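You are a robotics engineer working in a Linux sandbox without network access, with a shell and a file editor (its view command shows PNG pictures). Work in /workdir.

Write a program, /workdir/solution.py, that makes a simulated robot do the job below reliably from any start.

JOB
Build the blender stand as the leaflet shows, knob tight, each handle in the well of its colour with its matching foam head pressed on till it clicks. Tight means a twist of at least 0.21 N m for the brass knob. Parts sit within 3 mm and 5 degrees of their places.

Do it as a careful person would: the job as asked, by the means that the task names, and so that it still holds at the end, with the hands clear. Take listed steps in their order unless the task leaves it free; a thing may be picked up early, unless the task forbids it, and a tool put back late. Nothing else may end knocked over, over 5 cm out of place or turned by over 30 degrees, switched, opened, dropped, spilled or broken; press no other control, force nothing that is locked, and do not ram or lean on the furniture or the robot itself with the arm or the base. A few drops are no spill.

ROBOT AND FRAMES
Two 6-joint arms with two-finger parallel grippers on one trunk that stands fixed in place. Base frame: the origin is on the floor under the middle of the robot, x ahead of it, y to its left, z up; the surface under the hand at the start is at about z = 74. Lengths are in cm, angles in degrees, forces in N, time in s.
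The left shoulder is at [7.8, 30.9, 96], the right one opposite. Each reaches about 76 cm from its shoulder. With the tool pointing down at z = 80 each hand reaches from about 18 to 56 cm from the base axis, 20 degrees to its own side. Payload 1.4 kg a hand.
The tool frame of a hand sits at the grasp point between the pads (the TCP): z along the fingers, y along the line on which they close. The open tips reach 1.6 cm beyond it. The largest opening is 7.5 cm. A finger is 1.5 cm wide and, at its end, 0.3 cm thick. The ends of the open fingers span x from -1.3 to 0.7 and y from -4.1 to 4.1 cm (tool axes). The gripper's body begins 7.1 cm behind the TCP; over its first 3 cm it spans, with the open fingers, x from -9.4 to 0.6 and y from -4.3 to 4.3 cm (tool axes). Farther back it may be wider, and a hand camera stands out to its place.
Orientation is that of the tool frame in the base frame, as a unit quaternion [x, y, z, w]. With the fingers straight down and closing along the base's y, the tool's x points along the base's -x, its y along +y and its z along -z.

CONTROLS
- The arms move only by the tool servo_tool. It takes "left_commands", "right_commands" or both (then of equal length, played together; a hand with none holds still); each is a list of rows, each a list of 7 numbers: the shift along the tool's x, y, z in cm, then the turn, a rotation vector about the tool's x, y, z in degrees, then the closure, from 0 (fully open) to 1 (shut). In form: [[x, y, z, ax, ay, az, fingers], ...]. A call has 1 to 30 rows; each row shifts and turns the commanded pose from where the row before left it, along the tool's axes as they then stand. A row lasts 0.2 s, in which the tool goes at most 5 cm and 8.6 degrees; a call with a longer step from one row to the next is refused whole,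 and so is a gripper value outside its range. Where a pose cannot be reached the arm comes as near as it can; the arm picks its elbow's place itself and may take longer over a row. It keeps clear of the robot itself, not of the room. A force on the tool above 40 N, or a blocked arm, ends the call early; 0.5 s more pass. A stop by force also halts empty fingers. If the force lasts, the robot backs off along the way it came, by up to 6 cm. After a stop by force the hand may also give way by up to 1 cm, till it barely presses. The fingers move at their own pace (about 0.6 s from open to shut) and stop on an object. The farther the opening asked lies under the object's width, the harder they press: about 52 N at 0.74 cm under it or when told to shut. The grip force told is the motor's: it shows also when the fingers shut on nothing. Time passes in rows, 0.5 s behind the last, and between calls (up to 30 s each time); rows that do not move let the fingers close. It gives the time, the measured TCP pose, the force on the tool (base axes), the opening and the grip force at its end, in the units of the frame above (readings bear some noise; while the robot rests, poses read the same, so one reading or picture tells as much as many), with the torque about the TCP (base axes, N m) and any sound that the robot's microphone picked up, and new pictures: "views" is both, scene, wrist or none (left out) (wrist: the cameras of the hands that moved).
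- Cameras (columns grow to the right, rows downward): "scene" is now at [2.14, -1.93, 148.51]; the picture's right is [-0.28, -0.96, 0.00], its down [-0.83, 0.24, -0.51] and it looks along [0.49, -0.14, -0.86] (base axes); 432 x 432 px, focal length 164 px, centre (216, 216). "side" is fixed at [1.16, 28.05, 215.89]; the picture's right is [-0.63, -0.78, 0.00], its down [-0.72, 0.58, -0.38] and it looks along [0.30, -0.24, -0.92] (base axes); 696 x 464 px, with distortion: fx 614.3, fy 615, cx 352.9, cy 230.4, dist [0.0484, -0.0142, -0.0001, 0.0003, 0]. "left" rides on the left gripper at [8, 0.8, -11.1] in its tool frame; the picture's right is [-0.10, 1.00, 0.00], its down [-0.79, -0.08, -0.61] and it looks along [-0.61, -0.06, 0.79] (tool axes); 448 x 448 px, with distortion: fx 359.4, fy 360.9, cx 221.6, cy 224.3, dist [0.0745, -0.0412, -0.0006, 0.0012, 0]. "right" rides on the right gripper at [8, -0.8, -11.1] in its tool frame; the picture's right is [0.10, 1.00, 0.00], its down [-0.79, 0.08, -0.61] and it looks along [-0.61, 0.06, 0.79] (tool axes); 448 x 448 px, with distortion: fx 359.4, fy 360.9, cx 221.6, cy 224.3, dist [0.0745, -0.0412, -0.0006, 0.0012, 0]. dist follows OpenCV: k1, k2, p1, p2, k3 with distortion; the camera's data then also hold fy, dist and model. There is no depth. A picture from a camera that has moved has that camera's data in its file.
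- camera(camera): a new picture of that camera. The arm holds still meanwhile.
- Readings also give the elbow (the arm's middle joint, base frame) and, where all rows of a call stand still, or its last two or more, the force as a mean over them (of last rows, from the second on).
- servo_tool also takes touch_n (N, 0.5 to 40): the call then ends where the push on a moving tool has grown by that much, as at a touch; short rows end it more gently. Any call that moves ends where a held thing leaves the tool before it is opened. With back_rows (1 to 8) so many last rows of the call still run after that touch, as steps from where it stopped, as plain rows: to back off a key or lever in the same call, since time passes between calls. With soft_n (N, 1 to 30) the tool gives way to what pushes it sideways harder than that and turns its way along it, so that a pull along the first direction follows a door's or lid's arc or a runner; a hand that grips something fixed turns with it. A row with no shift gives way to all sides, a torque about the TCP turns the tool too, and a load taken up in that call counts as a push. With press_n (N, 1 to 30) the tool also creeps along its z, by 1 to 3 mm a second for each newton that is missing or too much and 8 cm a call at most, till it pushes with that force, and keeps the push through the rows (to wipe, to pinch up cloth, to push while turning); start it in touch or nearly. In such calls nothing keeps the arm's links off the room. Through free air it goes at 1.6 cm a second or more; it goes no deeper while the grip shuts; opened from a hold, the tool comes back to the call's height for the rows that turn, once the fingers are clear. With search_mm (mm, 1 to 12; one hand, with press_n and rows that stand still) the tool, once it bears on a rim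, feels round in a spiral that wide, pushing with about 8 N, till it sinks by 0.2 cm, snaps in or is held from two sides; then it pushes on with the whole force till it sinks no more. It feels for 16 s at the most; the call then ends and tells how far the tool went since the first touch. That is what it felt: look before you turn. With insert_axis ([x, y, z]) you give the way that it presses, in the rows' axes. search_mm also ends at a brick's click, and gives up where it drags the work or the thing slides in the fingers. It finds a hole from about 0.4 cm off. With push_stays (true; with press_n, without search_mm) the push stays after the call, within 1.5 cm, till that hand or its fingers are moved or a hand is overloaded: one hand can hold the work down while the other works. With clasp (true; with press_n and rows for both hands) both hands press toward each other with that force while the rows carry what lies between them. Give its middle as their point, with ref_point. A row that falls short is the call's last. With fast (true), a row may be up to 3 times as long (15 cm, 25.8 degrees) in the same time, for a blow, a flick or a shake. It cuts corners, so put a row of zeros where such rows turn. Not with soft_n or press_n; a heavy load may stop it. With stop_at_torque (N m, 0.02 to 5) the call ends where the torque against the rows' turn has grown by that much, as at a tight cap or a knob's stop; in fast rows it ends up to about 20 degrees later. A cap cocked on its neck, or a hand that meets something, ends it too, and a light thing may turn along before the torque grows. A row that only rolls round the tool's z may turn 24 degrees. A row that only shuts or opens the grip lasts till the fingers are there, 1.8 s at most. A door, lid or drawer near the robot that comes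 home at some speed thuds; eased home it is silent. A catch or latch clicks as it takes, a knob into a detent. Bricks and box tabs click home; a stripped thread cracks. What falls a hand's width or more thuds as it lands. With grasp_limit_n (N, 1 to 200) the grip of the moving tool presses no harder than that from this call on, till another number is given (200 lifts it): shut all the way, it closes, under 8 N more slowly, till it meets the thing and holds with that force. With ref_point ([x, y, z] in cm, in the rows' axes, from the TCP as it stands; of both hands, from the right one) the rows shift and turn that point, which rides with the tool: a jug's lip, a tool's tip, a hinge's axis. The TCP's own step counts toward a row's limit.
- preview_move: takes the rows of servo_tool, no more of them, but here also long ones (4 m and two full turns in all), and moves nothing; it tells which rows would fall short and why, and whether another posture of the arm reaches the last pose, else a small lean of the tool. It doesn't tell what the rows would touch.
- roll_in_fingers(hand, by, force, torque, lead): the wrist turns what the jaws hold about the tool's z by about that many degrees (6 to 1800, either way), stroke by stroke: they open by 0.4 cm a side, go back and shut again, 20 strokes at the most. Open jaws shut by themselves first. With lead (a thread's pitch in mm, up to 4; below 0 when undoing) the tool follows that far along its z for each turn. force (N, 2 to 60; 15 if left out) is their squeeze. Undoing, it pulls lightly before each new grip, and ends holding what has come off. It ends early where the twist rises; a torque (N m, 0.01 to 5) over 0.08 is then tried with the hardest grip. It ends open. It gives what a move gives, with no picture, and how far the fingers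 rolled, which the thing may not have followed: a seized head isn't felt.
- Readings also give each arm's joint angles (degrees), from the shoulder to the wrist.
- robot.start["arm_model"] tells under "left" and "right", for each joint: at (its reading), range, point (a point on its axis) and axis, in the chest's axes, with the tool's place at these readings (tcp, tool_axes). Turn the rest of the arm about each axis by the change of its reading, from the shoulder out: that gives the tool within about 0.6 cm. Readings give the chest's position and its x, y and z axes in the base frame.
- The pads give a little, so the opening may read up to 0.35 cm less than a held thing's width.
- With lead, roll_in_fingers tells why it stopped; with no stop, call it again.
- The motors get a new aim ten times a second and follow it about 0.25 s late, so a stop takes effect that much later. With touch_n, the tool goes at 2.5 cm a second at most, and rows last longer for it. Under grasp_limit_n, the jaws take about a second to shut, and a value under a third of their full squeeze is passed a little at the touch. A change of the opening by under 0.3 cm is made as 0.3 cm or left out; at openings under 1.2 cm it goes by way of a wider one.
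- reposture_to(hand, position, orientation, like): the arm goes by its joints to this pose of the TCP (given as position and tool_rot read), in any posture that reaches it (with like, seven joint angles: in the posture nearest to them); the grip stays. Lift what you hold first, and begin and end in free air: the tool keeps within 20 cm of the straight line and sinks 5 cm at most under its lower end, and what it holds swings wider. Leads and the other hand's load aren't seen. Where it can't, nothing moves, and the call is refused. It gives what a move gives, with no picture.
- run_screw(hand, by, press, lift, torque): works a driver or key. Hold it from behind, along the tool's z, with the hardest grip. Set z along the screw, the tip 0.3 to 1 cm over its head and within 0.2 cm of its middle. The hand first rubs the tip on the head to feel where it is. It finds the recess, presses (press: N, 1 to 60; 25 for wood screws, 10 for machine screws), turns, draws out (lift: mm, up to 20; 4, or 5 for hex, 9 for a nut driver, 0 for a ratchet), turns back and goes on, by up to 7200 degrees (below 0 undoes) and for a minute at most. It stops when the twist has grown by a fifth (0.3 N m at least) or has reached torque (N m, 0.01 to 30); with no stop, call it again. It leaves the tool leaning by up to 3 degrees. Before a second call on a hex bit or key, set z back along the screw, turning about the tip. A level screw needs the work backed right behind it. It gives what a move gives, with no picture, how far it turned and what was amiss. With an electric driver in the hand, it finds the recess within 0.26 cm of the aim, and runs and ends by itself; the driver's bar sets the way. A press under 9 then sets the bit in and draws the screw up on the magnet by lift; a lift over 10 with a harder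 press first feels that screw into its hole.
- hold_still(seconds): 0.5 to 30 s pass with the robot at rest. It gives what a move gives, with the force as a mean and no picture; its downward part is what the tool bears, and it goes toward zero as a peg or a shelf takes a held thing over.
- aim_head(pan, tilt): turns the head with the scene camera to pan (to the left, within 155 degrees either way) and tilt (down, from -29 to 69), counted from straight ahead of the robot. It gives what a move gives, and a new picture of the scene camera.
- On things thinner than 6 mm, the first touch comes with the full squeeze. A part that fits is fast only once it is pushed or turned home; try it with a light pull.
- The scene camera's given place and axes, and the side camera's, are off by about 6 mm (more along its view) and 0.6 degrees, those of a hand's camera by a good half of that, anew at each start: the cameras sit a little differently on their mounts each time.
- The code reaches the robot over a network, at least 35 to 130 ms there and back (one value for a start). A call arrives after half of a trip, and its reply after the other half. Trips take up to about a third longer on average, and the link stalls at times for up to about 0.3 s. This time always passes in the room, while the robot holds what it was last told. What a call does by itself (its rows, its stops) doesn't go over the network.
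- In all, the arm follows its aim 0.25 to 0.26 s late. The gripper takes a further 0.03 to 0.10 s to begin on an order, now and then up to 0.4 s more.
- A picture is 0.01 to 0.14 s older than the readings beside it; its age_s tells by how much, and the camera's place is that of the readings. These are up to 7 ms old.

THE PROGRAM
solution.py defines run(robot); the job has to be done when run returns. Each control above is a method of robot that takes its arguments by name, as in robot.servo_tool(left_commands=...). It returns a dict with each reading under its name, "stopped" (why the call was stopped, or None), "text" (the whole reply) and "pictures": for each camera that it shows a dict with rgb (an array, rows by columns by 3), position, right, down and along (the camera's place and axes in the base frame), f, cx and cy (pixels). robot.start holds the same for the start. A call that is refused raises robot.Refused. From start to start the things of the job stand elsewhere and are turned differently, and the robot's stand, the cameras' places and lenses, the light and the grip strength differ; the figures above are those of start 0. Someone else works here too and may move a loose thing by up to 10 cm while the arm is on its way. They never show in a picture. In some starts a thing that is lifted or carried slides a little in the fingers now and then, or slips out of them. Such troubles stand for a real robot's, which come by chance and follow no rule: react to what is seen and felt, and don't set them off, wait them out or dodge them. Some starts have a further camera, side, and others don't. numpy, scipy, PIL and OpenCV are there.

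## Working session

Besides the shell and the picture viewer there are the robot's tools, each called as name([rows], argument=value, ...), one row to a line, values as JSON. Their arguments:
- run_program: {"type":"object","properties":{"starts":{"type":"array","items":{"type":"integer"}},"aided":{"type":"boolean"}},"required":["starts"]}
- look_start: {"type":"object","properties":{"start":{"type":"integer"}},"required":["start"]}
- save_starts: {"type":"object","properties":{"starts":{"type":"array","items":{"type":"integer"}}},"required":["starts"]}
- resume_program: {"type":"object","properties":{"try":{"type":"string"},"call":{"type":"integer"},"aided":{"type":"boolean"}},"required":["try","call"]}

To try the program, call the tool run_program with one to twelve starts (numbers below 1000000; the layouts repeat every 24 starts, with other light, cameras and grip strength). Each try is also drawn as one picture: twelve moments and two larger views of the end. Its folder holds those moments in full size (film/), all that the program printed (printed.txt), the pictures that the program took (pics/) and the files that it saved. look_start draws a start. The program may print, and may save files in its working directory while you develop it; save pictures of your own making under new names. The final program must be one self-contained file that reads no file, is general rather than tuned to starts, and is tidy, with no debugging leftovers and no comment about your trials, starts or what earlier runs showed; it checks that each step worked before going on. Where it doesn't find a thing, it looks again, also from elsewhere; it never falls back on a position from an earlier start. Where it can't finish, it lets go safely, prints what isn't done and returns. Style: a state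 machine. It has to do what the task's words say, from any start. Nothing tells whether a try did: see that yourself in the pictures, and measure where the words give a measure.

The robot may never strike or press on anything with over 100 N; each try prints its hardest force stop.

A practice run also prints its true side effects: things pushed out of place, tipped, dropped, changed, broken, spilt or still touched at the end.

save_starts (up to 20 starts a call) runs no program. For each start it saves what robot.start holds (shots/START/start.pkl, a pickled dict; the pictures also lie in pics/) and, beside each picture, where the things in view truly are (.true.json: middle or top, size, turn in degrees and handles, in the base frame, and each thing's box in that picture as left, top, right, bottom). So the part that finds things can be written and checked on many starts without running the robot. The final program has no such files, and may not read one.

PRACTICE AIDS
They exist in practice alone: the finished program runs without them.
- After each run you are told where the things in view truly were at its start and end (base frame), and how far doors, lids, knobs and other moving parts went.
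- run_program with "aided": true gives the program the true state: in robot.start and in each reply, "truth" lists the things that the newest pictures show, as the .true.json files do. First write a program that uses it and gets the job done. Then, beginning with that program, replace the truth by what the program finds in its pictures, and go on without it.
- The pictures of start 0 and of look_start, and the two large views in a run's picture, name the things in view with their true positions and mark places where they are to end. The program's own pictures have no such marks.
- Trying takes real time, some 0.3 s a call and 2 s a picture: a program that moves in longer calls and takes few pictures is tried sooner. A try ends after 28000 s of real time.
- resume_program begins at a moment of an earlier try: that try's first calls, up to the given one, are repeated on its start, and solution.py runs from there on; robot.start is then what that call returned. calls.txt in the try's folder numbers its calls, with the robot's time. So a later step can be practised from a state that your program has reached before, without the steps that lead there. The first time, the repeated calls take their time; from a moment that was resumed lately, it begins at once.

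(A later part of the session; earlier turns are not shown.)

```bash
cd /workdir; ls; wc -l src/*.py dev/*.py
```

```text
build.py
dev
mont.py
pics
runs
shots
solution.py
src
start0
up.py
v
   183 src/a_geom.py
   126 src/b_view.py
   171 src/c_fit.py
    31 src/d_hand.py
   151 src/e_parts.py
   135 src/f_bench.py
   143 src/g_find.py
    73 src/g_measure.py
   226 src/h_arm.py
   202 src/i_plan.py
   368 src/k_job.py
    54 dev/cal1.py
    46 dev/cal2.py
    17 dev/cal3.py
    37 dev/cal4.py
    34 dev/cal5.py
   476 dev/core.py
    31 dev/e1.py
    43 dev/e2.py
    50 dev/e3.py
    36 dev/e4.py
    37 dev/e5.py
    25 dev/e6.py
    26 dev/e7.py
    31 dev/kin0.py
     8 dev/lib.py
    44 dev/lib0.py
    33 dev/meas1.py
    27 dev/meas2.py
    17 dev/mos.py
    11 dev/plot.py
    43 dev/replay.py
    17 dev/t.py
    14 dev/t2.py
    21 dev/t3.py
     7 dev/t4.py
    10 dev/t5.py
    27 dev/t6.py
    38 dev/tail.py
     7 dev/truth.py
    50 dev/vis0.py
    12 dev/x1.py
    23 dev/x2.py
  3161 total
```

```bash
cd /workdir; cat src/a_geom.py src/b_view.py src/c_fit.py
```

```text
"""Builds the blender stand: spacer, disc, sleeve and knob on the post, then the handles, then their foam heads.

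Lengths are in cm and angles in degrees. Poses are 4 x 4 matrices in the robot's base frame.
"""
import copy
import itertools
import math
from collections import namedtuple

import cv2
import numpy as np
from scipy.optimize import least_squares, minimize
from scipy.spatial import ConvexHull
from scipy.spatial.distance import cdist
from scipy.spatial.transform import Rotation

# ---------------------------------------------------------------------------------------------- geometry

X, Y, Z = np.eye(3)


def unit(v):
    v = np.asarray(v, float)
    return v / np.maximum(np.linalg.norm(v, axis=-1, keepdims=True), 1e-12)


def turn(vector):
    """Rotation matrices for rotation vectors in degrees."""
    v = np.radians(np.asarray(vector, float))
    angle = np.linalg.norm(v, axis=-1)[..., None, None]
    x, y, z = np.moveaxis(unit(v), -1, 0)
    k = np.stack([0 * x, -z, y, z, 0 * x, -x, -y, x, 0 * x], -1).reshape(v.shape[:-1] + (3, 3))
    return np.eye(3) + np.sin(angle) * k + (1 - np.cos(angle)) * (k @ k)


def about(axis, angle):
    return turn(np.asarray(angle, float)[..., None] * axis)


def turn_of(matrix):
    return np.degrees(Rotation.from_matrix(matrix).as_rotvec())


def angle_between(a, b):
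    return math.degrees(math.atan2(np.linalg.norm(np.cross(a, b)), np.dot(a, b)))


def swing(a, b):
    """The smallest rotation that takes direction a to direction b."""
    axis = np.cross(a, b)
    if np.linalg.norm(axis) < 1e-9:
        axis = np.cross(a, X if abs(unit(a)[0]) < 0.9 else Y)
    return about(unit(axis), angle_between(a, b))


def pose(position=(0, 0, 0), rotation=np.eye(3)):
    position, rotation = np.asarray(position, float), np.asarray(rotation, float)
    out = np.zeros(np.broadcast_shapes(position.shape[:-1], rotation.shape[:-2]) + (4, 4))
    out[..., :3, :3], out[..., :3, 3], out[..., 3, 3] = rotation, position, 1
    return out


def inverse(t):
    rotation = np.swapaxes(t[..., :3, :3], -1, -2)
    return pose(-(rotation @ t[..., :3, 3:])[..., 0], rotation)


def apply(t, points):
    return np.asarray(points, float) @ np.swapaxes(t[..., :3, :3], -1, -2) + (
        t[..., None, :3, 3] if t.ndim > 2 else t[:3, 3])


def shifted(t, shift):
    out = np.array(t)
    out[..., :3, 3] += shift
    return out


def nudged(t, step):
    """The pose after a shift and a turn along its own axes."""
    return t @ pose(step[:3], turn(step[3:6]))


def step_to(a, b):
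    d = inverse(a) @ b
    return np.r_[d[:3, 3], turn_of(d[:3, :3])]


def blend(a, b, share):
    return nudged(a, step_to(a, b) * share)


def heading(v):
    return math.degrees(math.atan2(v[1], v[0]))


def wrap(angle, period=360.0):
    return (angle + period / 2) % period - period / 2


def nearest_rotation(matrix):
    u, _, v = np.linalg.svd(matrix)
    return u @ v


DOWN = np.diag([-1.0, 1.0, -1.0])


def attitude(yaw, tilt):
    """Tool orientation: facing toward yaw, the fingers tilted forward from straight down."""
    return about(Z, yaw) @ about(Y, -np.asarray(tilt, float)) @ DOWN


# ---------------------------------------------------------------------------------------------- kinematics

HANDS = ("left", "right")
SIDE = {"left": 1.0, "right": -1.0}
SHOULDER_OFFSET, UPPER_ARM, FOREARM, WRIST_DROP = 2.0, 26.4, np.array([24.5, 6.0]), 7.4
WRIST_IN_TOOL = np.array([-4.4, 0.0, -16.63])


class Kinematics:
    """One arm. Its six angles are counted alike for both arms: yaw, three pitches, side bend and roll."""

    def __init__(self, hand, model):
        self.root = np.array([6.0, 30.0 * SIDE[hand], 96.0])
        self.sign = np.array([-SIDE[hand], 1, 1, 1, -SIDE[hand], -SIDE[hand]])
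        self.limits = np.sort([self.from_reading(end) for end in np.transpose(model["range"])], axis=0)

    def from_reading(self, angles):
        return (np.array(angles, float)[[0, 1, 3, 4, 5, 6]] - [0, 0, 0, 0, 90, 0]) * self.sign

    def chain(self, q):
        """The tool's pose, and a point and the axis of each joint."""
        q = np.asarray(q, float)
        r1 = about(Z, q[..., 0])
        r2 = r1 @ about(Y, q[..., 1])
        r3 = r2 @ about(Y, q[..., 2] - 90)
        r4 = r3 @ about(Y, q[..., 3] - 90)
        r5 = r4 @ about(X, -q[..., 4])
        r6 = r5 @ about(Z, -q[..., 5]) @ DOWN
        shoulder = self.root + r1 @ (SHOULDER_OFFSET * X)
        elbow = shoulder + r2 @ (UPPER_ARM * Z)
        bend = elbow + r3 @ (FOREARM[0] * X + FOREARM[1] * Z)
        wrist = bend - r4 @ (WRIST_DROP * Z)
        points = np.stack([self.root + 0 * shoulder, shoulder, elbow, bend, wrist, wrist], -2)
        axes = np.stack([r1 @ Z, r1 @ Y, r1 @ Y, r1 @ Y, -r4 @ X, -r5 @ Z], -2)
        return pose(wrist - r6 @ WRIST_IN_TOOL, r6), points, axes

    def forward(self, q):
        return self.chain(q)[0]

    def slopes(self, q, tip=(0, 0, 0)):
        """The tool's pose, and how a point of it shifts and how it turns for a degree of each joint."""
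        tool, points, axes = self.chain(q)
        return tool, np.c_[np.radians(np.cross(axes, apply(tool, tip) - points)), axes].T

    def sharpened(self, q, position, rotation):
        """Joint angles from their rounded readings and the rounded pose of the tool."""
        tool, slopes = self.slopes(q)
        weights = np.repeat([10.0, 0.8], 3)
        misses = np.r_[position - tool[:3, 3], turn_of(rotation @ tool[:3, :3].T)] * weights
        return q + np.linalg.lstsq(np.r_[slopes * weights[:, None], np.eye(6)], np.r_[misses, np.zeros(6)], None)[0]

    def solve(self, tool):
        """Joint angles for tool poses, and how many degrees they keep from the joints' ends."""
        wrist = tool[..., :3, 3] + tool[..., :3, :3] @ WRIST_IN_TOOL - self.root
        yaw = np.degrees(np.arctan2(wrist[..., 1], wrist[..., 0]))
        m = about(Z, -yaw) @ tool[..., :3, :3] @ DOWN
        pitch = np.arctan2(m[..., 0, 2], m[..., 2, 2])
        side = np.degrees(np.arcsin(np.clip(m[..., 1, 2], -1, 1)))
        roll = -np.degrees(np.arctan2(m[..., 1, 0], m[..., 1, 1]))
        out = np.hypot(wrist[..., 0], wrist[..., 1]) + WRIST_DROP * np.sin(pitch) - SHOULDER_OFFSET
        up = wrist[..., 2] + WRIST_DROP * np.cos(pitch)
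        forearm = np.linalg.norm(FOREARM)
        cosine = (out ** 2 + up ** 2 - UPPER_ARM ** 2 - forearm ** 2) / (2 * UPPER_ARM * forearm)
        fold = np.arccos(np.clip(cosine, -1, 1))
        lift = np.degrees(np.arctan2(out, up) - np.arctan2(forearm * np.sin(fold), UPPER_ARM + forearm * np.cos(fold)))
        elbow = np.degrees(fold + math.atan2(FOREARM[1], FOREARM[0]))
        q = np.stack([yaw, lift, elbow, np.degrees(pitch) + 180 - lift - elbow, side, roll], -1)
        margin = np.minimum(q - self.limits[0], self.limits[1] - q).min(-1)
        margin = np.minimum(margin, np.where(abs(cosine) < 1, np.degrees(fold) - 15, -30 * abs(cosine)))
        return q, margin


# ---------------------------------------------------------------------------------------------- pictures

COLOURS = ("teal", "blue", "purple", "pink", "red", "orange", "yellow", "green")  # the wells, counter-clockwise
MATERIALS = {  # hue, its spread, least and most saturation
    "teal": (181, 22, 0.35, 2), "blue": (224, 18, 0.35, 2), "purple": (271, 22, 0.3, 2), "pink": (333, 17, 0.2, 2),
    "red": (361, 11, 0.35, 2), "orange": (23, 10, 0.55, 2), "yellow": (49, 10, 0.5, 2), "green": (118, 26, 0.3, 2),
    "wood": (34, 11, 0.16, 0.56), "brass": (40, 8, 0.47, 2)}


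def ramp(value, low, high):
    return np.clip((value - low) / (high - low), 0, 1)


class View:
    """A picture with its camera. The pose has the picture's right, its down and the line of sight as axes."""

    def __init__(self, picture, gain=(1, 1, 1)):
        self.rgb = np.asarray(picture["rgb"], np.float32) * np.asarray(gain, np.float32)
        self.size = np.array(self.rgb.shape[1::-1])
        axes = np.array([picture["right"], picture["down"], picture["along"]], float).T
        self.pose = pose(picture["position"], nearest_rotation(axes))
        self.focal = np.array([picture["f"], picture.get("fy", picture["f"])], float)
        self.centre = np.array([picture["cx"], picture["cy"]], float)
        self.dist = np.array(picture.get("dist", np.zeros(5)), float)
        hsv = cv2.cvtColor(cv2.GaussianBlur(self.rgb, (0, 0), 0.7), cv2.COLOR_RGB2HSV)
        self.hue, self.saturation, self.value = np.moveaxis(hsv, -1, 0)
        self.masks, self.hands, self.free = {}, [], np.ones(self.rgb.shape[:2], np.float32)

    @property
    def eye(self):
        return self.pose[:3, 3]

    def project(self, points):
        p = (np.asarray(points, float) - self.eye) @ self.pose[:3, :3]
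        x, y = np.moveaxis(np.clip(p[..., :2] / np.maximum(p[..., 2:], 0.1), -1.6, 1.6), -1, 0)
        k1, k2, p1, p2, k3 = self.dist
        r = np.minimum(x * x + y * y, 1.5)
        radial = 1 + r * (k1 + r * (k2 + r * k3))
        bent = np.stack([x * radial + 2 * p1 * x * y + p2 * (r + 2 * x * x),
                         y * radial + p1 * (r + 2 * y * y) + 2 * p2 * x * y], -1)
        return bent * self.focal + self.centre

    def rays(self, pixels):
        flat = ((np.asarray(pixels, float) - self.centre) / self.focal).reshape(-1, 1, 2)
        straight = cv2.undistortPoints(flat, np.eye(3), self.dist).reshape(-1, 2)
        return unit(np.c_[straight, np.ones(len(straight))] @ self.pose[:3, :3].T)

    def on_level(self, pixels, height):
        rays = self.rays(pixels)
        return self.eye + rays * ((height - self.eye[2]) / np.minimum(rays[:, 2], -1e-3))[:, None]

    def shows(self, pixels, border=3):
        return ((pixels >= border) & (pixels <= self.size - 1 - border)).all(-1)

    def mask(self, kind):
        """How much each pixel looks like a material, from 0 to 1."""
        if kind not in self.masks:
            self.masks[kind] = self.likeness(kind).astype(np.float32)
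        return self.masks[kind]

    def likeness(self, kind):
        hue, saturation, value = self.hue, self.saturation, self.value
        if kind == "bright":
            return self.rgb.mean(2) / 255
        if kind == "white":
            return ramp(saturation, 0.2, 0.12)
        if kind == "drawing":
            return cv2.GaussianBlur(ramp(saturation * value, 12, 40), (0, 0), 1.5)
        if kind == "odd white":
            usual = cv2.medianBlur(np.clip(value, 1, 255).astype(np.uint8), 41)
            odd = ramp(abs(np.log(np.maximum(value, 1) / usual)), 0.03, 0.25) * self.mask("white")
            return cv2.GaussianBlur(odd, (0, 0), 2)
        middle, width, least, most = MATERIALS[kind]
        return (ramp(abs(wrap(hue - middle)), width + 3, width - 3) * ramp(saturation, least - 0.06, least + 0.06)
                * ramp(saturation, most + 0.06, most - 0.06) * ramp(saturation * value, 7, 17))

    def cover(self, shapes, border=4):
        """Notes which pixels are hidden by shapes in front of the camera."""
        free = np.ones_like(self.free)
        for shape, place in shapes:
            for piece, _, pixels in shape.outlines(self, place):
                if (apply(place, piece.middle) - self.eye) @ self.pose[:3, 2] > 2:
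                    cv2.fillConvexPoly(free, np.rint(pixels).astype(np.int32), 0)
        self.free = self.free * cv2.erode(free, np.ones((2 * border + 1,) * 2, np.uint8))

    def without(self, shapes):
        """The same picture with some more shapes left out."""
        view = copy.copy(self)
        view.cover(shapes, 2)
        return view


def sample(image, pixels, smooth=cv2.INTER_LINEAR):
    pixels = np.asarray(pixels, np.float32)
    grid = pixels.reshape(-1, pixels.shape[-2], 2)
    out = cv2.remap(image, grid[..., 0], grid[..., 1], smooth, borderMode=cv2.BORDER_CONSTANT)
    return out.reshape(pixels.shape[:-1] + image.shape[2:])


def level_grid(low, high, height, step):
    x, y = np.meshgrid(np.arange(low[0], high[0], step), np.arange(low[1], high[1], step), indexing="ij")
    return np.stack([x, y, 0 * x + height], -1)


TABLE_TOP, MAT_TOP, PLATE_TOP = 74.0, 74.8, 76.6


def spot_plate(view, low, high):
    """Rough pose of the base plate within a rectangle, from the ring of its colours, and how well they match."""
    step, reach = 0.4, 20
    grid = level_grid(np.subtract(low, reach * step), np.add(high, reach * step), PLATE_TOP, step)
    pixels = view.project(grid)
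    fields = [cv2.GaussianBlur(sample(view.mask(colour), pixels), (0, 0), 1.5) for colour in COLOURS]
    rows, columns = np.array(grid.shape[:2]) - 2 * reach
    best = (0.0, None)
    for yaw in np.arange(0, 360, 4.0):
        score = 0
        for k, field in enumerate(fields):
            i, j = np.rint(about(Z, yaw + 45 * k)[:2, 0] * 7.8 / step).astype(int) + reach
            score = score + field[i:i + rows, j:j + columns]
        i, j = np.unravel_index(score.argmax(), score.shape)
        if score[i, j] > best[0]:
            best = (float(score[i, j]), pose(grid[i + reach, j + reach], about(Z, yaw)))
    return best[1], best[0]


# ---------------------------------------------------------------------------------------------- shapes and fitting

Curve = namedtuple("Curve", "points outward facing kind contrast")
Fit = namedtuple("Fit", "pose share count spread")


class Piece:
    """A convex solid of one material."""

    def __init__(self, corners, kind=None):
        self.corners, self.kind = np.asarray(corners, float), kind
        self.planes = np.unique(ConvexHull(self.corners).equations.round(4), axis=0)
        self.middle = self.corners.mean(0)
        self.radius = np.linalg.norm(self.corners - self.middle, axis=1).max()

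    def distance(self, points):
        """About how far points lie outside it; never more than they do."""
        return (points @ self.planes[:, :3].T + self.planes[:, 3]).max(-1)

    def crossed(self, eye, points, grow=0.0):
        """Whether the lines from the eye to the points pass through it."""
        out = np.zeros(len(points), bool)
        near = np.linalg.norm(np.cross(unit(points - eye), self.middle - eye), axis=1) < self.radius + 2 * abs(grow)
        if near.any():
            start = self.planes[:, :3] @ eye + self.planes[:, 3] - grow
            slope = (points[near] - eye) @ self.planes[:, :3].T
            share = -start / np.where(abs(slope) < 1e-9, 1e-9, slope)
            out[near] = np.where(slope < 0, share, 0).max(1) < np.minimum(np.where(slope >= 0, share, 1).min(1), 1)
        return out


def ring(radius, height, count=32, centre=(0, 0)):
    angles = np.arange(count) * 2 * np.pi / count
    return np.c_[centre[0] + radius * np.cos(angles), centre[1] + radius * np.sin(angles), np.full(count, height)]


def lathed(profile, kind=None, count=32):
    return Piece(np.vstack([ring(radius, height, count) for radius, height in profile]), kind)


def block(low, high, kind=None):
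    return Piece([[x, y, z] for x in (low[0], high[0]) for y in (low[1], high[1]) for z in (low[2], high[2])], kind)


def circle(radius, height, kind, count, centre=(0, 0), hole=False, contrast=0.9, facing=1):
    outward = ring(-1.0 if hole else 1.0, 0.0, count)
    return Curve(ring(radius, height, count, centre), outward, facing * Z, kind, contrast)


class Shape:
    """A thing in its own frame, z up from its foot: convex pieces, and edges that lie on its flat faces."""

    def __init__(self, pieces=(), curves=()):
        self.pieces, self.curves = list(pieces), list(curves)

    def __add__(self, other):
        return Shape(self.pieces + other.pieces, self.curves + other.curves)

    def placed(self, place):
        rotation = place[:3, :3]
        return Shape([Piece(apply(place, piece.corners), piece.kind) for piece in self.pieces],
                     [curve._replace(points=apply(place, curve.points), outward=curve.outward @ rotation.T,
                                     facing=rotation @ curve.facing) for curve in self.curves])

    def hides(self, place, eye, points, grow):
        back = inverse(place)
        eye, points = apply(back, eye), apply(back, points)
        return np.any([piece.crossed(eye, points, grow) for piece in self.pieces] + [np.zeros(len(points), bool)], 0)

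    def outlines(self, view, place):
        """For each piece its outline in a picture: the corners on it and their pixels."""
        for piece in self.pieces:
            pixels = view.project(apply(place, piece.corners))
            order = cv2.convexHull(pixels.astype(np.float32), returnPoints=False)[:, 0]
            yield piece, piece.corners[order], pixels[order]

    def marks(self, view, place, hiders=(), gap=4.0):
        """Points on the edges that a picture should show: place, outward direction, material and contrast."""
        eye = apply(inverse(place), view.eye)
        groups = []
        for piece, corners, pixels in self.outlines(view, place):
            sides = np.roll(pixels, -1, 0) - pixels
            ends = np.cumsum(np.linalg.norm(sides, axis=1))
            if piece.kind is None or ends[-1] < 4 * gap:
                continue
            spots = np.linspace(0, ends[-1], min(int(ends[-1] / gap), 120), endpoint=False) + 0.01
            i = np.searchsorted(ends, spots)
            share = 1 - (ends[i] - spots) / np.linalg.norm(sides[i], axis=1)
            along = (np.roll(corners, -1, 0) - corners)[i]
            points = corners[i] + along * share[:, None]
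            outward = unit(np.cross(along, points - eye))
            outward *= np.sign(((points - piece.middle) * outward).sum(1))[:, None]
            beyond = eye + (points + 0.06 * outward - eye) * 2
            keep = np.ones(len(points), bool)
            for other in self.pieces:
                if other is not piece:
                    keep &= ~other.crossed(eye, beyond if other.kind == piece.kind else points, -0.01)
            groups.append((points[keep], outward[keep], piece.kind, 0.0 if piece.kind == "white" else 0.9))
        for curve in self.curves:
            sight = unit(eye - curve.points)
            keep = (sight @ curve.facing > 0.15) & ~self.hides(pose(), eye, curve.points + 0.03 * curve.facing, 0)
            outward = unit(np.cross(np.cross(curve.facing, curve.outward), sight))
            outward *= np.sign((outward * curve.outward).sum(1))[:, None]
            groups.append((curve.points[keep], outward[keep], curve.kind, curve.contrast))
        for points, outward, kind, contrast in groups:
            world = apply(place, points)
            keep = view.shows(view.project(world))
            for shape, where in hiders:
                keep[keep] = ~shape.hides(where, view.eye, world[keep], 0.12)
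            if keep.any():
                yield points[keep], outward[keep], kind, contrast


def find_edges(view, pixels, normals, kind, contrast, span):
    """Along each normal, the offset of the likeliest edge of a material, and whether there is one."""
    steps = np.arange(-span - 2.5, span + 2.6, 0.5)
    line = pixels[:, None] + normals[:, None] * steps[:, None]
    colour = sample(view.rgb, line, cv2.INTER_CUBIC)
    likeness = sample(view.mask(kind), line)
    change = np.linalg.norm(colour[:, 4:] + colour[:, 3:-1] - colour[:, 1:-3] - colour[:, :-4], axis=2) / 2
    before, strength, after = change[:, 1:-3], change[:, 2:-2], change[:, 3:-1]
    inside, outside, offsets = likeness[:, :-8], likeness[:, 8:], steps[4:-4]
    match = ramp(inside - outside, 0, 0.1) if kind == "bright" else inside * (1 - contrast * outside)
    score = (np.sqrt(np.minimum(strength, 60)) * match * (strength >= before) * (strength >= after)
             * np.exp(-0.5 * (offsets / span) ** 2))
    at = np.arange(len(pixels)), score.argmax(1)
    bend = np.minimum(before[at] - 2 * strength[at] + after[at], -1e-6)
    offset = offsets[at[1]] + np.clip(0.25 * (before[at] - after[at]) / bend, -0.3, 0.3)
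    return offset, (score[at] > 0) & (match[at] > 0.25) & (strength[at] > 7)


def fit(sights, shape, start, pivot, sigma, spans=(7, 4, 2.5, 2), slack=0.05):
    """Moves a shape from its start pose till its edges lie on those in the pictures.

    Each sight is a view with the things that may hide the shape in it; each picture may be off by slack pixels.
    The shape shifts and turns along the pivot's axes, and sigma says how far it is expected to. The result tells
    what share of its edges was found, and the covariance of the step.
    """
    sigma, local = np.r_[sigma, [slack] * 2 * len(sights)], inverse(pivot) @ start
    x = np.zeros(len(sigma))
    for span in spans:
        place, found, expected = nudged(pivot, x) @ local, [], 0
        for k, (view, hiders) in enumerate(sights):
            groups = [(np.zeros((0, 3)), np.zeros((0, 2)), np.zeros((0, 2)))]
            for points, outward, kind, contrast in shape.marks(view, place, hiders):
                pixels = view.project(apply(place, points))
                normals = unit(view.project(apply(place, points + 0.01 * outward)) - pixels)
                pixels = pixels + x[6 + 2 * k:8 + 2 * k]
                offset, ok = find_edges(view, pixels, normals, kind, contrast, span)
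                expected += len(points)
                groups.append((points[ok], normals[ok], (pixels + normals * offset[:, None])[ok]))
            found.append((view, *map(np.vstack, zip(*groups))))
        if sum(len(points) for _, points, _, _ in found) < 6:
            return Fit(start, 0.0, 0, np.diag(sigma[:6] ** 2))

        def misses(x):
            moved = nudged(pivot, x) @ local
            return np.concatenate([((view.project(apply(moved, points)) + shift - edges) * normals).sum(1)
                                   for (view, points, normals, edges), shift in zip(found, x[6:].reshape(-1, 2))])

        for scale in (0.6, 0.4, 0.25, 0.2):
            error = misses(x)
            slope = np.array([(misses(x + 1e-3 * e) - error) / 1e-3 for e in np.eye(len(x))]).T
            weight = 1.5 / (1 + (error / (scale * span + 0.1)) ** 2)
            info = slope.T @ (slope * weight[:, None]) + np.diag(sigma ** -2)
            x = x - np.linalg.solve(info, slope.T @ (weight * error) + x / sigma ** 2)
        error = misses(x)
    count = int((abs(error) < 1.1).sum())
    return Fit(nudged(pivot, x) @ local, count / expected, count, np.linalg.inv(info)[:6, :6])
```

```bash
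cd /workdir; cat src/d_hand.py src/e_parts.py src/f_bench.py
```

```text
# ---------------------------------------------------------------------------------------------- the hand

OPEN = 7.5
PAD = 1.1 * Z  # the point between the pads by which parts are held
PAD_TO_RAIL = 6.7
FINGER_SECTIONS = ((1.6, -0.55, 0.3), (-1.05, -2.9, 1.0), (-3.2, -4.9, 1.9), (-4.7, -9.8, 3.0), (-6.0, -9.8, 3.0))
FINGERS = {side: Shape([Piece([(x, side * y, z) for z, heel, thick in sections for x in (heel, 0.65) for y in (0, thick)])
                        for sections in (FINGER_SECTIONS[:3], FINGER_SECTIONS[2:])]) for side in (1, -1)}
RAIL = Shape([block((-9.4, -4.5, -8.0), (0.65, 4.5, -5.6))])
BACK_OF_HAND = Shape([block((-7.4, -3, -20), (-1.4, 3, -8)), block((-1.4, -1, -11.6), (7, 1, -10.6)),
                      block((6.4, -2, -12.7), (9.6, 2, -9.5))])
FINGER_BALLS = np.array([(x, y, z, r) for z, y, r, xs in (
    (1.4, 0.2, 0.25, (-0.4, 0.45)), (0.3, 0.35, 0.38, (-1.4, -0.5, 0.3)), (-1.0, 0.55, 0.55, (-2.4, -1.2, 0.1)),
    (-2.6, 0.95, 0.9, (-3.7, -2.0, -0.3)), (-4.8, 1.5, 1.35, (-8.6, -6.6, -4.6, -2.6, -0.6))) for x in xs])
HAND_BALLS = np.array([(x, y, -7.0, 1.3) for x in (-8.4, -5.8, -3.2, -0.6) for y in (-3.3, -1.1, 1.1, 3.3)]
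                      + [(-4.4, 0, z, 3.1) for z in (-11, -14.5, -18)] + [(x, 0, -11.1, 0.8) for x in (0.5, 2.5, 4.5)]
                      + [(8, y, -11.1, 1.7) for y in (-0.8, 0.8)])


def hand_shapes(tool, gap, whole=True):
    """The shapes of a hand with their poses; its own camera sees only the front part."""
    fingers = [(shape, tool @ pose(side * gap / 2 * Y)) for side, shape in FINGERS.items()]
    return fingers + [(RAIL, tool)] + [(BACK_OF_HAND, tool)] * whole


def hand_balls(gap):
    """Balls (x, y, z, radius) that fill the hand, in its tool frame."""
    finger = FINGER_BALLS + [0, gap / 2, 0, 0]
    return np.vstack([finger, finger * [1, -1, 1, 1], HAND_BALLS])


# ---------------------------------------------------------------------------------------------- the parts

WELL_RING, WELL_DEPTH, POST_TOP, STUD_TOP, COLLAR_TOP = 6.2, 1.2, 9.85, 10.95, 7.7


def well(colour):
    return about(Z, 45 * COLOURS.index(colour)) @ X * WELL_RING


def petal(colour):
    """The edge of a well's coloured field, where it is clear of the plate's rim."""
    edge = math.degrees(math.asin(0.3 / 1.74))
    inner, outer = np.linspace(90 + edge, 270 - edge, 8), np.array([-90 - edge, -78, -56, 56, 78, 90 + edge])
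    outward = about(Z, np.r_[inner, outer, 90 + edge, -90 - edge]) @ X
    points = (np.r_[[WELL_RING] * 8, [7.94] * 6, 7.07, 7.07][:, None] * X
              + np.r_[[1.2] * 8, [1.5] * 6, 1.35, 1.35][:, None] * outward)
    spin = about(Z, heading(well(colour)))
    return Curve(points @ spin.T, outward @ spin.T, Z, colour, 0.9)


def bore(height, facing):
    """The mouth of a square bore."""
    outward = np.repeat(ring(-1.0, 0.0, 4), 6, 0)
    along = np.tile(np.linspace(-0.38, 0.38, 6), 4)[:, None] * np.cross(Z, outward)
    return Curve(height * Z - 0.52 * outward + along, outward, facing * Z, "bright", 0.9)


def handle_shape(colour):
    return Shape([lathed([(0.55, 0), (0.65, 0.15), (0.65, 5.5)], colour),
                  lathed([(0.65, 5.5), (1.25, 6.3), (1.25, 7.7)], colour),
                  lathed([(0.38, 7.7), (0.38, 8.5)], None, 12)])


def head_shape(colour):
    dome = [(1.4, 0.5), (1.4, 0.95), (1.31, 1.35), (1.1, 1.73), (0.78, 2.04), (0.38, 2.24), (0.01, 2.3)]
    return Shape([lathed(dome, colour, 24), lathed([(1.44, 0), (1.44, 0.5)])])


PLATE = Shape([lathed([(9.5, -1.8), (9.5, 0)])],
              [petal(c) for c in COLOURS] + [circle(0.75, 0, c, 10, well(c), hole=True) for c in COLOURS]
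              + [circle(9.5, 0, "bright", 80)])
POST = Shape([Piece([(x * half, y * half, z) for half, z in ((0.5, 0), (0.5, POST_TOP - 0.35), (0.35, POST_TOP))
                     for x in (-1, 1) for y in (-1, 1)], "white"),
              lathed([(0.25, POST_TOP), (0.25, STUD_TOP)], "white", 12)])
SPACER = Shape([lathed([(1.4, 0), (1.4, 3.4)], "wood")], [bore(3.4, 1), bore(0, -1)])
SLEEVE = Shape([lathed([(1.1, 0), (1.1, 4.0)], "white")], [bore(4.0, 1), bore(0, -1)])
KNOB = Shape([lathed([(1.3, 0), (1.48, 0.25), (1.48, 1.55), (1.2, 2.0)], "brass")])
DISC = Shape([lathed([(7.5, 0), (7.5, 0.6)], "wood", 72), lathed([(1.6, 0.6), (1.6, 2.4)], "wood")],
             [bore(2.4, 1)] + [circle(0.75, 0.6, "bright", 14, well(c), hole=True) for c in COLOURS])


def petals_seen(view, plate):
    """The camera's pose mended so that the coloured fields near the plate's rough pose fall on the plate."""
    spots, pixels = [], []
    for colour in COLOURS:
        spot = apply(plate, unit(well(colour)) * 7.65)
        guess = view.project(spot)
        size = np.linalg.norm(view.project(spot + view.pose[:3, 0]) - guess)
        _, _, stats, middles = cv2.connectedComponentsWithStats((view.mask(colour) > 0.5).astype(np.uint8))
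        misses = np.linalg.norm(middles[1:] - guess, axis=1) + 1e3 * (stats[1:, 4] < size ** 2)
        if len(misses) and misses.min() < 2 * size:
            spots.append(unit(well(colour)) * 7.65)
            pixels.append(middles[1 + misses.argmin()])
    if len(spots) < 4:
        return plate

    def misses(step):
        return np.r_[(view.project(apply(nudged(plate, step), spots)) - pixels).ravel() / 2, step / [2, 2, 2, 4, 4, 6]]

    return nudged(plate, least_squares(misses, np.zeros(6), loss="cauchy").x)


class Part:
    """A loose part, round about its z axis.

    Its profile runs from the middle of its foot to that of its top: radius, height, and whether the stretch up to
    there is of its material. It is taken at the height grip, and may be set down by lean from upright. Its seat is
    given in the plate's frame; from entry above that it may touch its mates, the things it goes onto.
    """

    def __init__(self, name, material, shape, profile, grip, lean, seat, entry, mates, square=False):
        self.name, self.material, self.shape, self.profile = name, material, shape, np.array(profile, float)
        self.grip, self.lean, self.seat, self.entry, self.mates, self.square = grip, lean, seat, entry, mates, square
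        self.kind = name.split()[-1]
        self.radius, self.height = self.profile[:, :2].max(0)
        self.width = 2 * self.radius_at(grip)
        self.pose, self.seated, self.keyed = None, False, not square
        stations = []
        for low, high in zip(self.profile, self.profile[1:]):
            side = (high - low)[:2]
            count = math.ceil(np.linalg.norm(side) / max(1.3, self.radius / 2))
            for share in (np.arange(count) + 0.5) / count:
                r, z = low[:2] + side * share
                stations.append((r, z, *unit([side[1], -side[0]]), r * np.linalg.norm(side) / count, high[2]))
        self.stations = np.array(stations)

    @property
    def middle(self):
        return apply(self.pose, self.height / 2 * Z)

    @property
    def reversible(self):
        return self.name in ("spacer", "sleeve")

    def radius_at(self, height):
        return np.interp(height, self.profile[1:-1, 1], self.profile[1:-1, 0])

    def depth(self, axes):
        """How far its lowest point lies under the middle of its foot when its axis points that way."""
        rise = np.asarray(axes)[..., 2:]
        return (self.profile[:, 0] * np.sqrt(np.maximum(1 - rise ** 2, 0)) - self.profile[:, 1] * rise).max(-1)

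    def stances(self):
        """Its pose, and the same end for end if that makes no odds."""
        return [self.pose] + [self.pose @ pose(self.height * Z, about(X, 180))] * self.reversible

    def drop(self, dip):
        """How far above its seat the post's tip stops a hand whose fingers dip so much (their z in the base frame)."""
        above = STUD_TOP + 0.5 - self.seat[2] - self.grip - (PAD_TO_RAIL / np.maximum(-dip, 0.1))
        return np.maximum(above, 0) * self.square

    def balls(self, place):
        """Balls (x, y, z, radius) that cover it."""
        if self.name == "disc":
            balls = np.insert(np.vstack([ring(6.5, 0.3, 24), ring(4, 0.3, 12), [[0, 0, 1]]]), 3, 1.2, axis=1)
        else:
            heights = np.linspace(0.7, self.height - 0.7, math.ceil(self.height))
            balls = np.c_[heights[:, None] * Z, self.radius_at(heights)]
        return np.c_[apply(place, balls[:, :3]), balls[:, 3]]


def tube(radius, height):
    return [(0, 0, 1), (radius, 0, 1), (radius, height, 1), (0, height, 1)]


def all_parts():
    """The loose parts, in the leaflet's order."""
    disc = [(0, 0, 1), (7.5, 0, 1), (7.5, 0.6, 1), (1.6, 0.601, 1), (1.6, 2.4, 1), (0, 2.4, 1)]
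    handle = [(0, 0, 1), (0.65, 0, 1), (0.65, 5.5, 1), (1.25, 6.3, 1), (1.25, 7.7, 1), (0.4, 7.7, 1), (0, 8.5, 0)]
    head = [(0, 0, 0), (1.44, 0, 0), (1.42, 0.5, 0), (1.38, 1.1, 1), (1.1, 1.73, 1), (0.55, 2.18, 1), (0, 2.3, 1)]
    parts = [Part("spacer", "wood", SPACER, tube(1.4, 3.4), 2.3, 15, 0 * Z, STUD_TOP, ("post",), True),
             Part("disc", "wood", DISC, disc, 1.85, 0, 3.4 * Z, STUD_TOP - 3.4, ("post",), True),
             Part("sleeve", "white", SLEEVE, tube(1.1, 4.0), 2.6, 10, 5.8 * Z, STUD_TOP - 5.8, ("post",), True),
             Part("knob", "brass", KNOB, tube(1.45, 1.9), 1.1, 25, 9.8 * Z, STUD_TOP - 9.8, ("post", "sleeve"))]
    parts += [Part(f"{c} handle", c, handle_shape(c), handle, 6.9, 0, well(c) - WELL_DEPTH * Z, 4 + WELL_DEPTH, ())
              for c in COLOURS]
    parts += [Part(f"{c} head", c, head_shape(c), head, 1.0, 25, well(c) + (COLLAR_TOP - WELL_DEPTH) * Z, 0.8, (f"{c} handle",))
              for c in COLOURS]
    return {part.name: part for part in parts}


# ---------------------------------------------------------------------------------------------- the bench

MAP_LOW, MAP_HIGH, MAP_STEP = np.array([-30.0, -56.0]), np.array([30.0, 56.0]), 0.4
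RACK_TOP, CLOTH_TOP, UNKNOWN_TOP = 77.0, 79.0, 86.0


def layers(views, points, kind):
    """A mask at some points as each picture has it, and whether that picture shows them."""
    pixels = [view.project(points) for view in views]
    return (np.array([sample(view.mask(kind), p) for view, p in zip(views, pixels)]),
            np.array([sample(view.free, p) > 0.99 for view, p in zip(views, pixels)]))


def agreed(views, points, kind):
    values, shown = layers(views, points, kind)
    return (values * shown).sum(0) / (shown.sum(0) + 0.2)


class Bench:
    """What stands on the table. Its maps lie in the plate's frame."""

    def __init__(self, plate):
        self.plate, self.parts = plate, all_parts()
        self.mat = np.array([[-22.0, -34.0], [12.0, 34.0]])
        self.leaflet = plate @ pose([13, 0, TABLE_TOP - PLATE_TOP], about(Y, 28))
        self.clutter = [(UNKNOWN_TOP, np.zeros(self.level(0).shape[:2]))]

    def seat(self, part):
        return self.plate @ pose(part.seat)

    def level(self, height):
        return apply(self.plate, level_grid(MAP_LOW, MAP_HIGH, height - self.plate[2, 3], MAP_STEP))

    def local(self, points):
        return apply(inverse(self.plate), points)

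    def within_mat(self, points):
        """How far inside the mat's edge points lie."""
        p = self.local(points)[..., :2]
        return np.minimum(p - self.mat[0], self.mat[1] - p).min(-1)

    def floor(self, points, reach=0.0):
        return np.where(self.within_mat(points) > -reach, MAT_TOP, TABLE_TOP)

    def find_mat(self, views):
        light = ramp(agreed(views, self.level(MAT_TOP), "bright"), 0.3, 0.55)
        middle = np.rint(-MAP_LOW / MAP_STEP).astype(int)
        self.mat = np.zeros((2, 2))
        for axis, band in enumerate((light[:, middle[1] - 65:middle[1] + 65].T, light[middle[0] - 40:middle[0] + 25])):
            rise = np.convolve(np.median(band, 0), [1, 1, 0, -1, -1], "same")[3:-3]
            places = MAP_LOW[axis] + MAP_STEP * (np.arange(len(rise)) + 3)
            self.mat[:, axis] = places[(rise * (places < -10.5)).argmin()], places[(rise * (places > 10.5)).argmax()]

    def find_leaflet(self, views):
        """The leaning sheet behind the mat is the plane on which the pictures agree about its drawings."""
        across, up = np.meshgrid(np.arange(-36, 36, 0.4), np.arange(1, 17, 0.4))
        sheet = np.stack([0 * up, across, up], -1)

        def place(x):
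            return self.plate @ pose([x[0], 0, TABLE_TOP - self.plate[2, 3]], about(Z, x[2]) @ about(Y, x[1]))

        def discord(x):
            values, shown = layers(views, apply(place(x), sheet[:, 50:-50]), "drawing")
            mean = (values * shown).sum(0) / np.maximum(shown.sum(0), 1)
            return ((values - mean) ** 2 * shown).sum() / max((values ** 2 * shown).sum(), 1e-6)

        x = min(([self.mat[1, 0] + gap, 28, yaw] for gap in range(1, 12) for yaw in (-8, 0, 8)), key=discord)
        x = minimize(discord, x, method="Nelder-Mead",
                     options={"initial_simplex": x + np.r_[np.zeros((1, 3)), np.diag([0.6, 3, 3])], "xatol": 0.1}).x
        drawn = (agreed(views, apply(place(x), sheet), "drawing") > 0.4).sum(0)
        spread = np.cumsum(drawn) / max(drawn.sum(), 1)
        ends = across[0, np.searchsorted(spread, [0.03, 0.97]).clip(0, len(spread) - 1)]
        self.leaflet = place(x) @ pose(ends.mean() * Y)

    def find_clutter(self, views):
        """The racks and the cloth: wide patches of wood or colour that belong to no part."""
        self.clutter = []
        for top, level, kind, gaps, size in ((RACK_TOP, RACK_TOP - 0.3, "wood", 7, (3, 21)),
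                                             (CLOTH_TOP, 76.5, "drawing", 3, (13, 13))):
            points = self.level(level)
            taken = (agreed(views, points, kind) > 0.6) & (np.linalg.norm(self.local(points)[..., :2], axis=-1) > 10.5)
            taken &= (self.within_mat(points) > 0) == (kind == "wood")
            taken &= (self.local(points)[..., 0] > self.mat[0, 0]) & (self.to_leaflet(points) > 1)
            for x, y, radius, _ in self.columns():
                taken &= np.hypot(points[..., 0] - x, points[..., 1] - y) > radius + 0.8
            taken = cv2.morphologyEx(taken.astype(np.uint8), cv2.MORPH_CLOSE, np.ones((gaps, gaps), np.uint8))
            taken = cv2.morphologyEx(taken, cv2.MORPH_OPEN, np.ones(size, np.uint8))
            self.clutter.append((top, cv2.distanceTransform(1 - taken, cv2.DIST_L2, 5) * MAP_STEP - 0.4))

    def to_leaflet(self, points):
        p = apply(inverse(self.leaflet), points)
        outside = np.stack([-p[..., 0], abs(p[..., 1]) - 22, p[..., 2] - 31], -1)
        return np.linalg.norm(np.maximum(outside, 0), axis=-1) + np.minimum(outside.max(-1), 0)

    def columns(self, skip=()):
        """Upright columns (x, y, radius, top) that cover the stand and the parts."""
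        x, y, z = self.plate[:3, 3]
        out = [(x, y, 9.5, z)] + [(x, y, 0.7, z + 9.9), (x, y, 0.3, z + 11)] * ("post" not in skip)
        for part in self.parts.values():
            if part.pose is None or part.name in skip:
                continue
            slope = math.sqrt(max(1 - part.pose[2, 2] ** 2, 0))
            if part.name == "disc":
                rings = [(7.5, 0.6), (1.6, 2.4)]
            elif slope * part.height < 0.7:
                rings = [(part.radius, part.height if part.pose[2, 2] > 0 else 0)]
            else:
                rings = [(part.radius_at(h), h) for h in np.linspace(0.4, part.height - 0.6, math.ceil(part.height))]
            for radius, height in rings:
                x, y, z = apply(part.pose, height * Z)
                out.append((x, y, radius, z + radius * slope))
        return np.array(out)

    def clearance(self, centres, radii, skip=(), floor=True):
        """For each set of balls the least room they have from everything on the table, seen from above."""
        room = self.to_leaflet(centres)
        if floor:
            room = np.minimum(room, centres[..., 2] - self.floor(centres, 0.5) + 0.5)
        cells = np.clip((self.local(centres)[..., :2] - MAP_LOW) / MAP_STEP + 0.5, 0, (MAP_HIGH - MAP_LOW) / MAP_STEP - 1)
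        things = [(field[cells[..., 0].astype(int), cells[..., 1].astype(int)], top) for top, field in self.clutter]
        low, high = centres.reshape(-1, 3).min(0) - 7, centres.reshape(-1, 3).max(0) + 7
        things += [(np.hypot(centres[..., 0] - x, centres[..., 1] - y) - radius, top)
                   for x, y, radius, top in self.columns(skip)
                   if top > low[2] and low[0] - radius < x < high[0] + radius and low[1] - radius < y < high[1] + radius]
        for aside, top in things:
            above = centres[..., 2] - top
            room = np.minimum(room, np.hypot(np.maximum(aside, 0), np.maximum(above, 0))
                              + np.minimum(np.maximum(aside, above), 0))
        return (room - radii).min(-1)

    def hiders(self, skip=()):
        return [(POST, self.plate), (PLATE, self.plate)] + [
            (part.shape, part.pose) for part in self.parts.values() if part.pose is not None and part.name not in skip]
```

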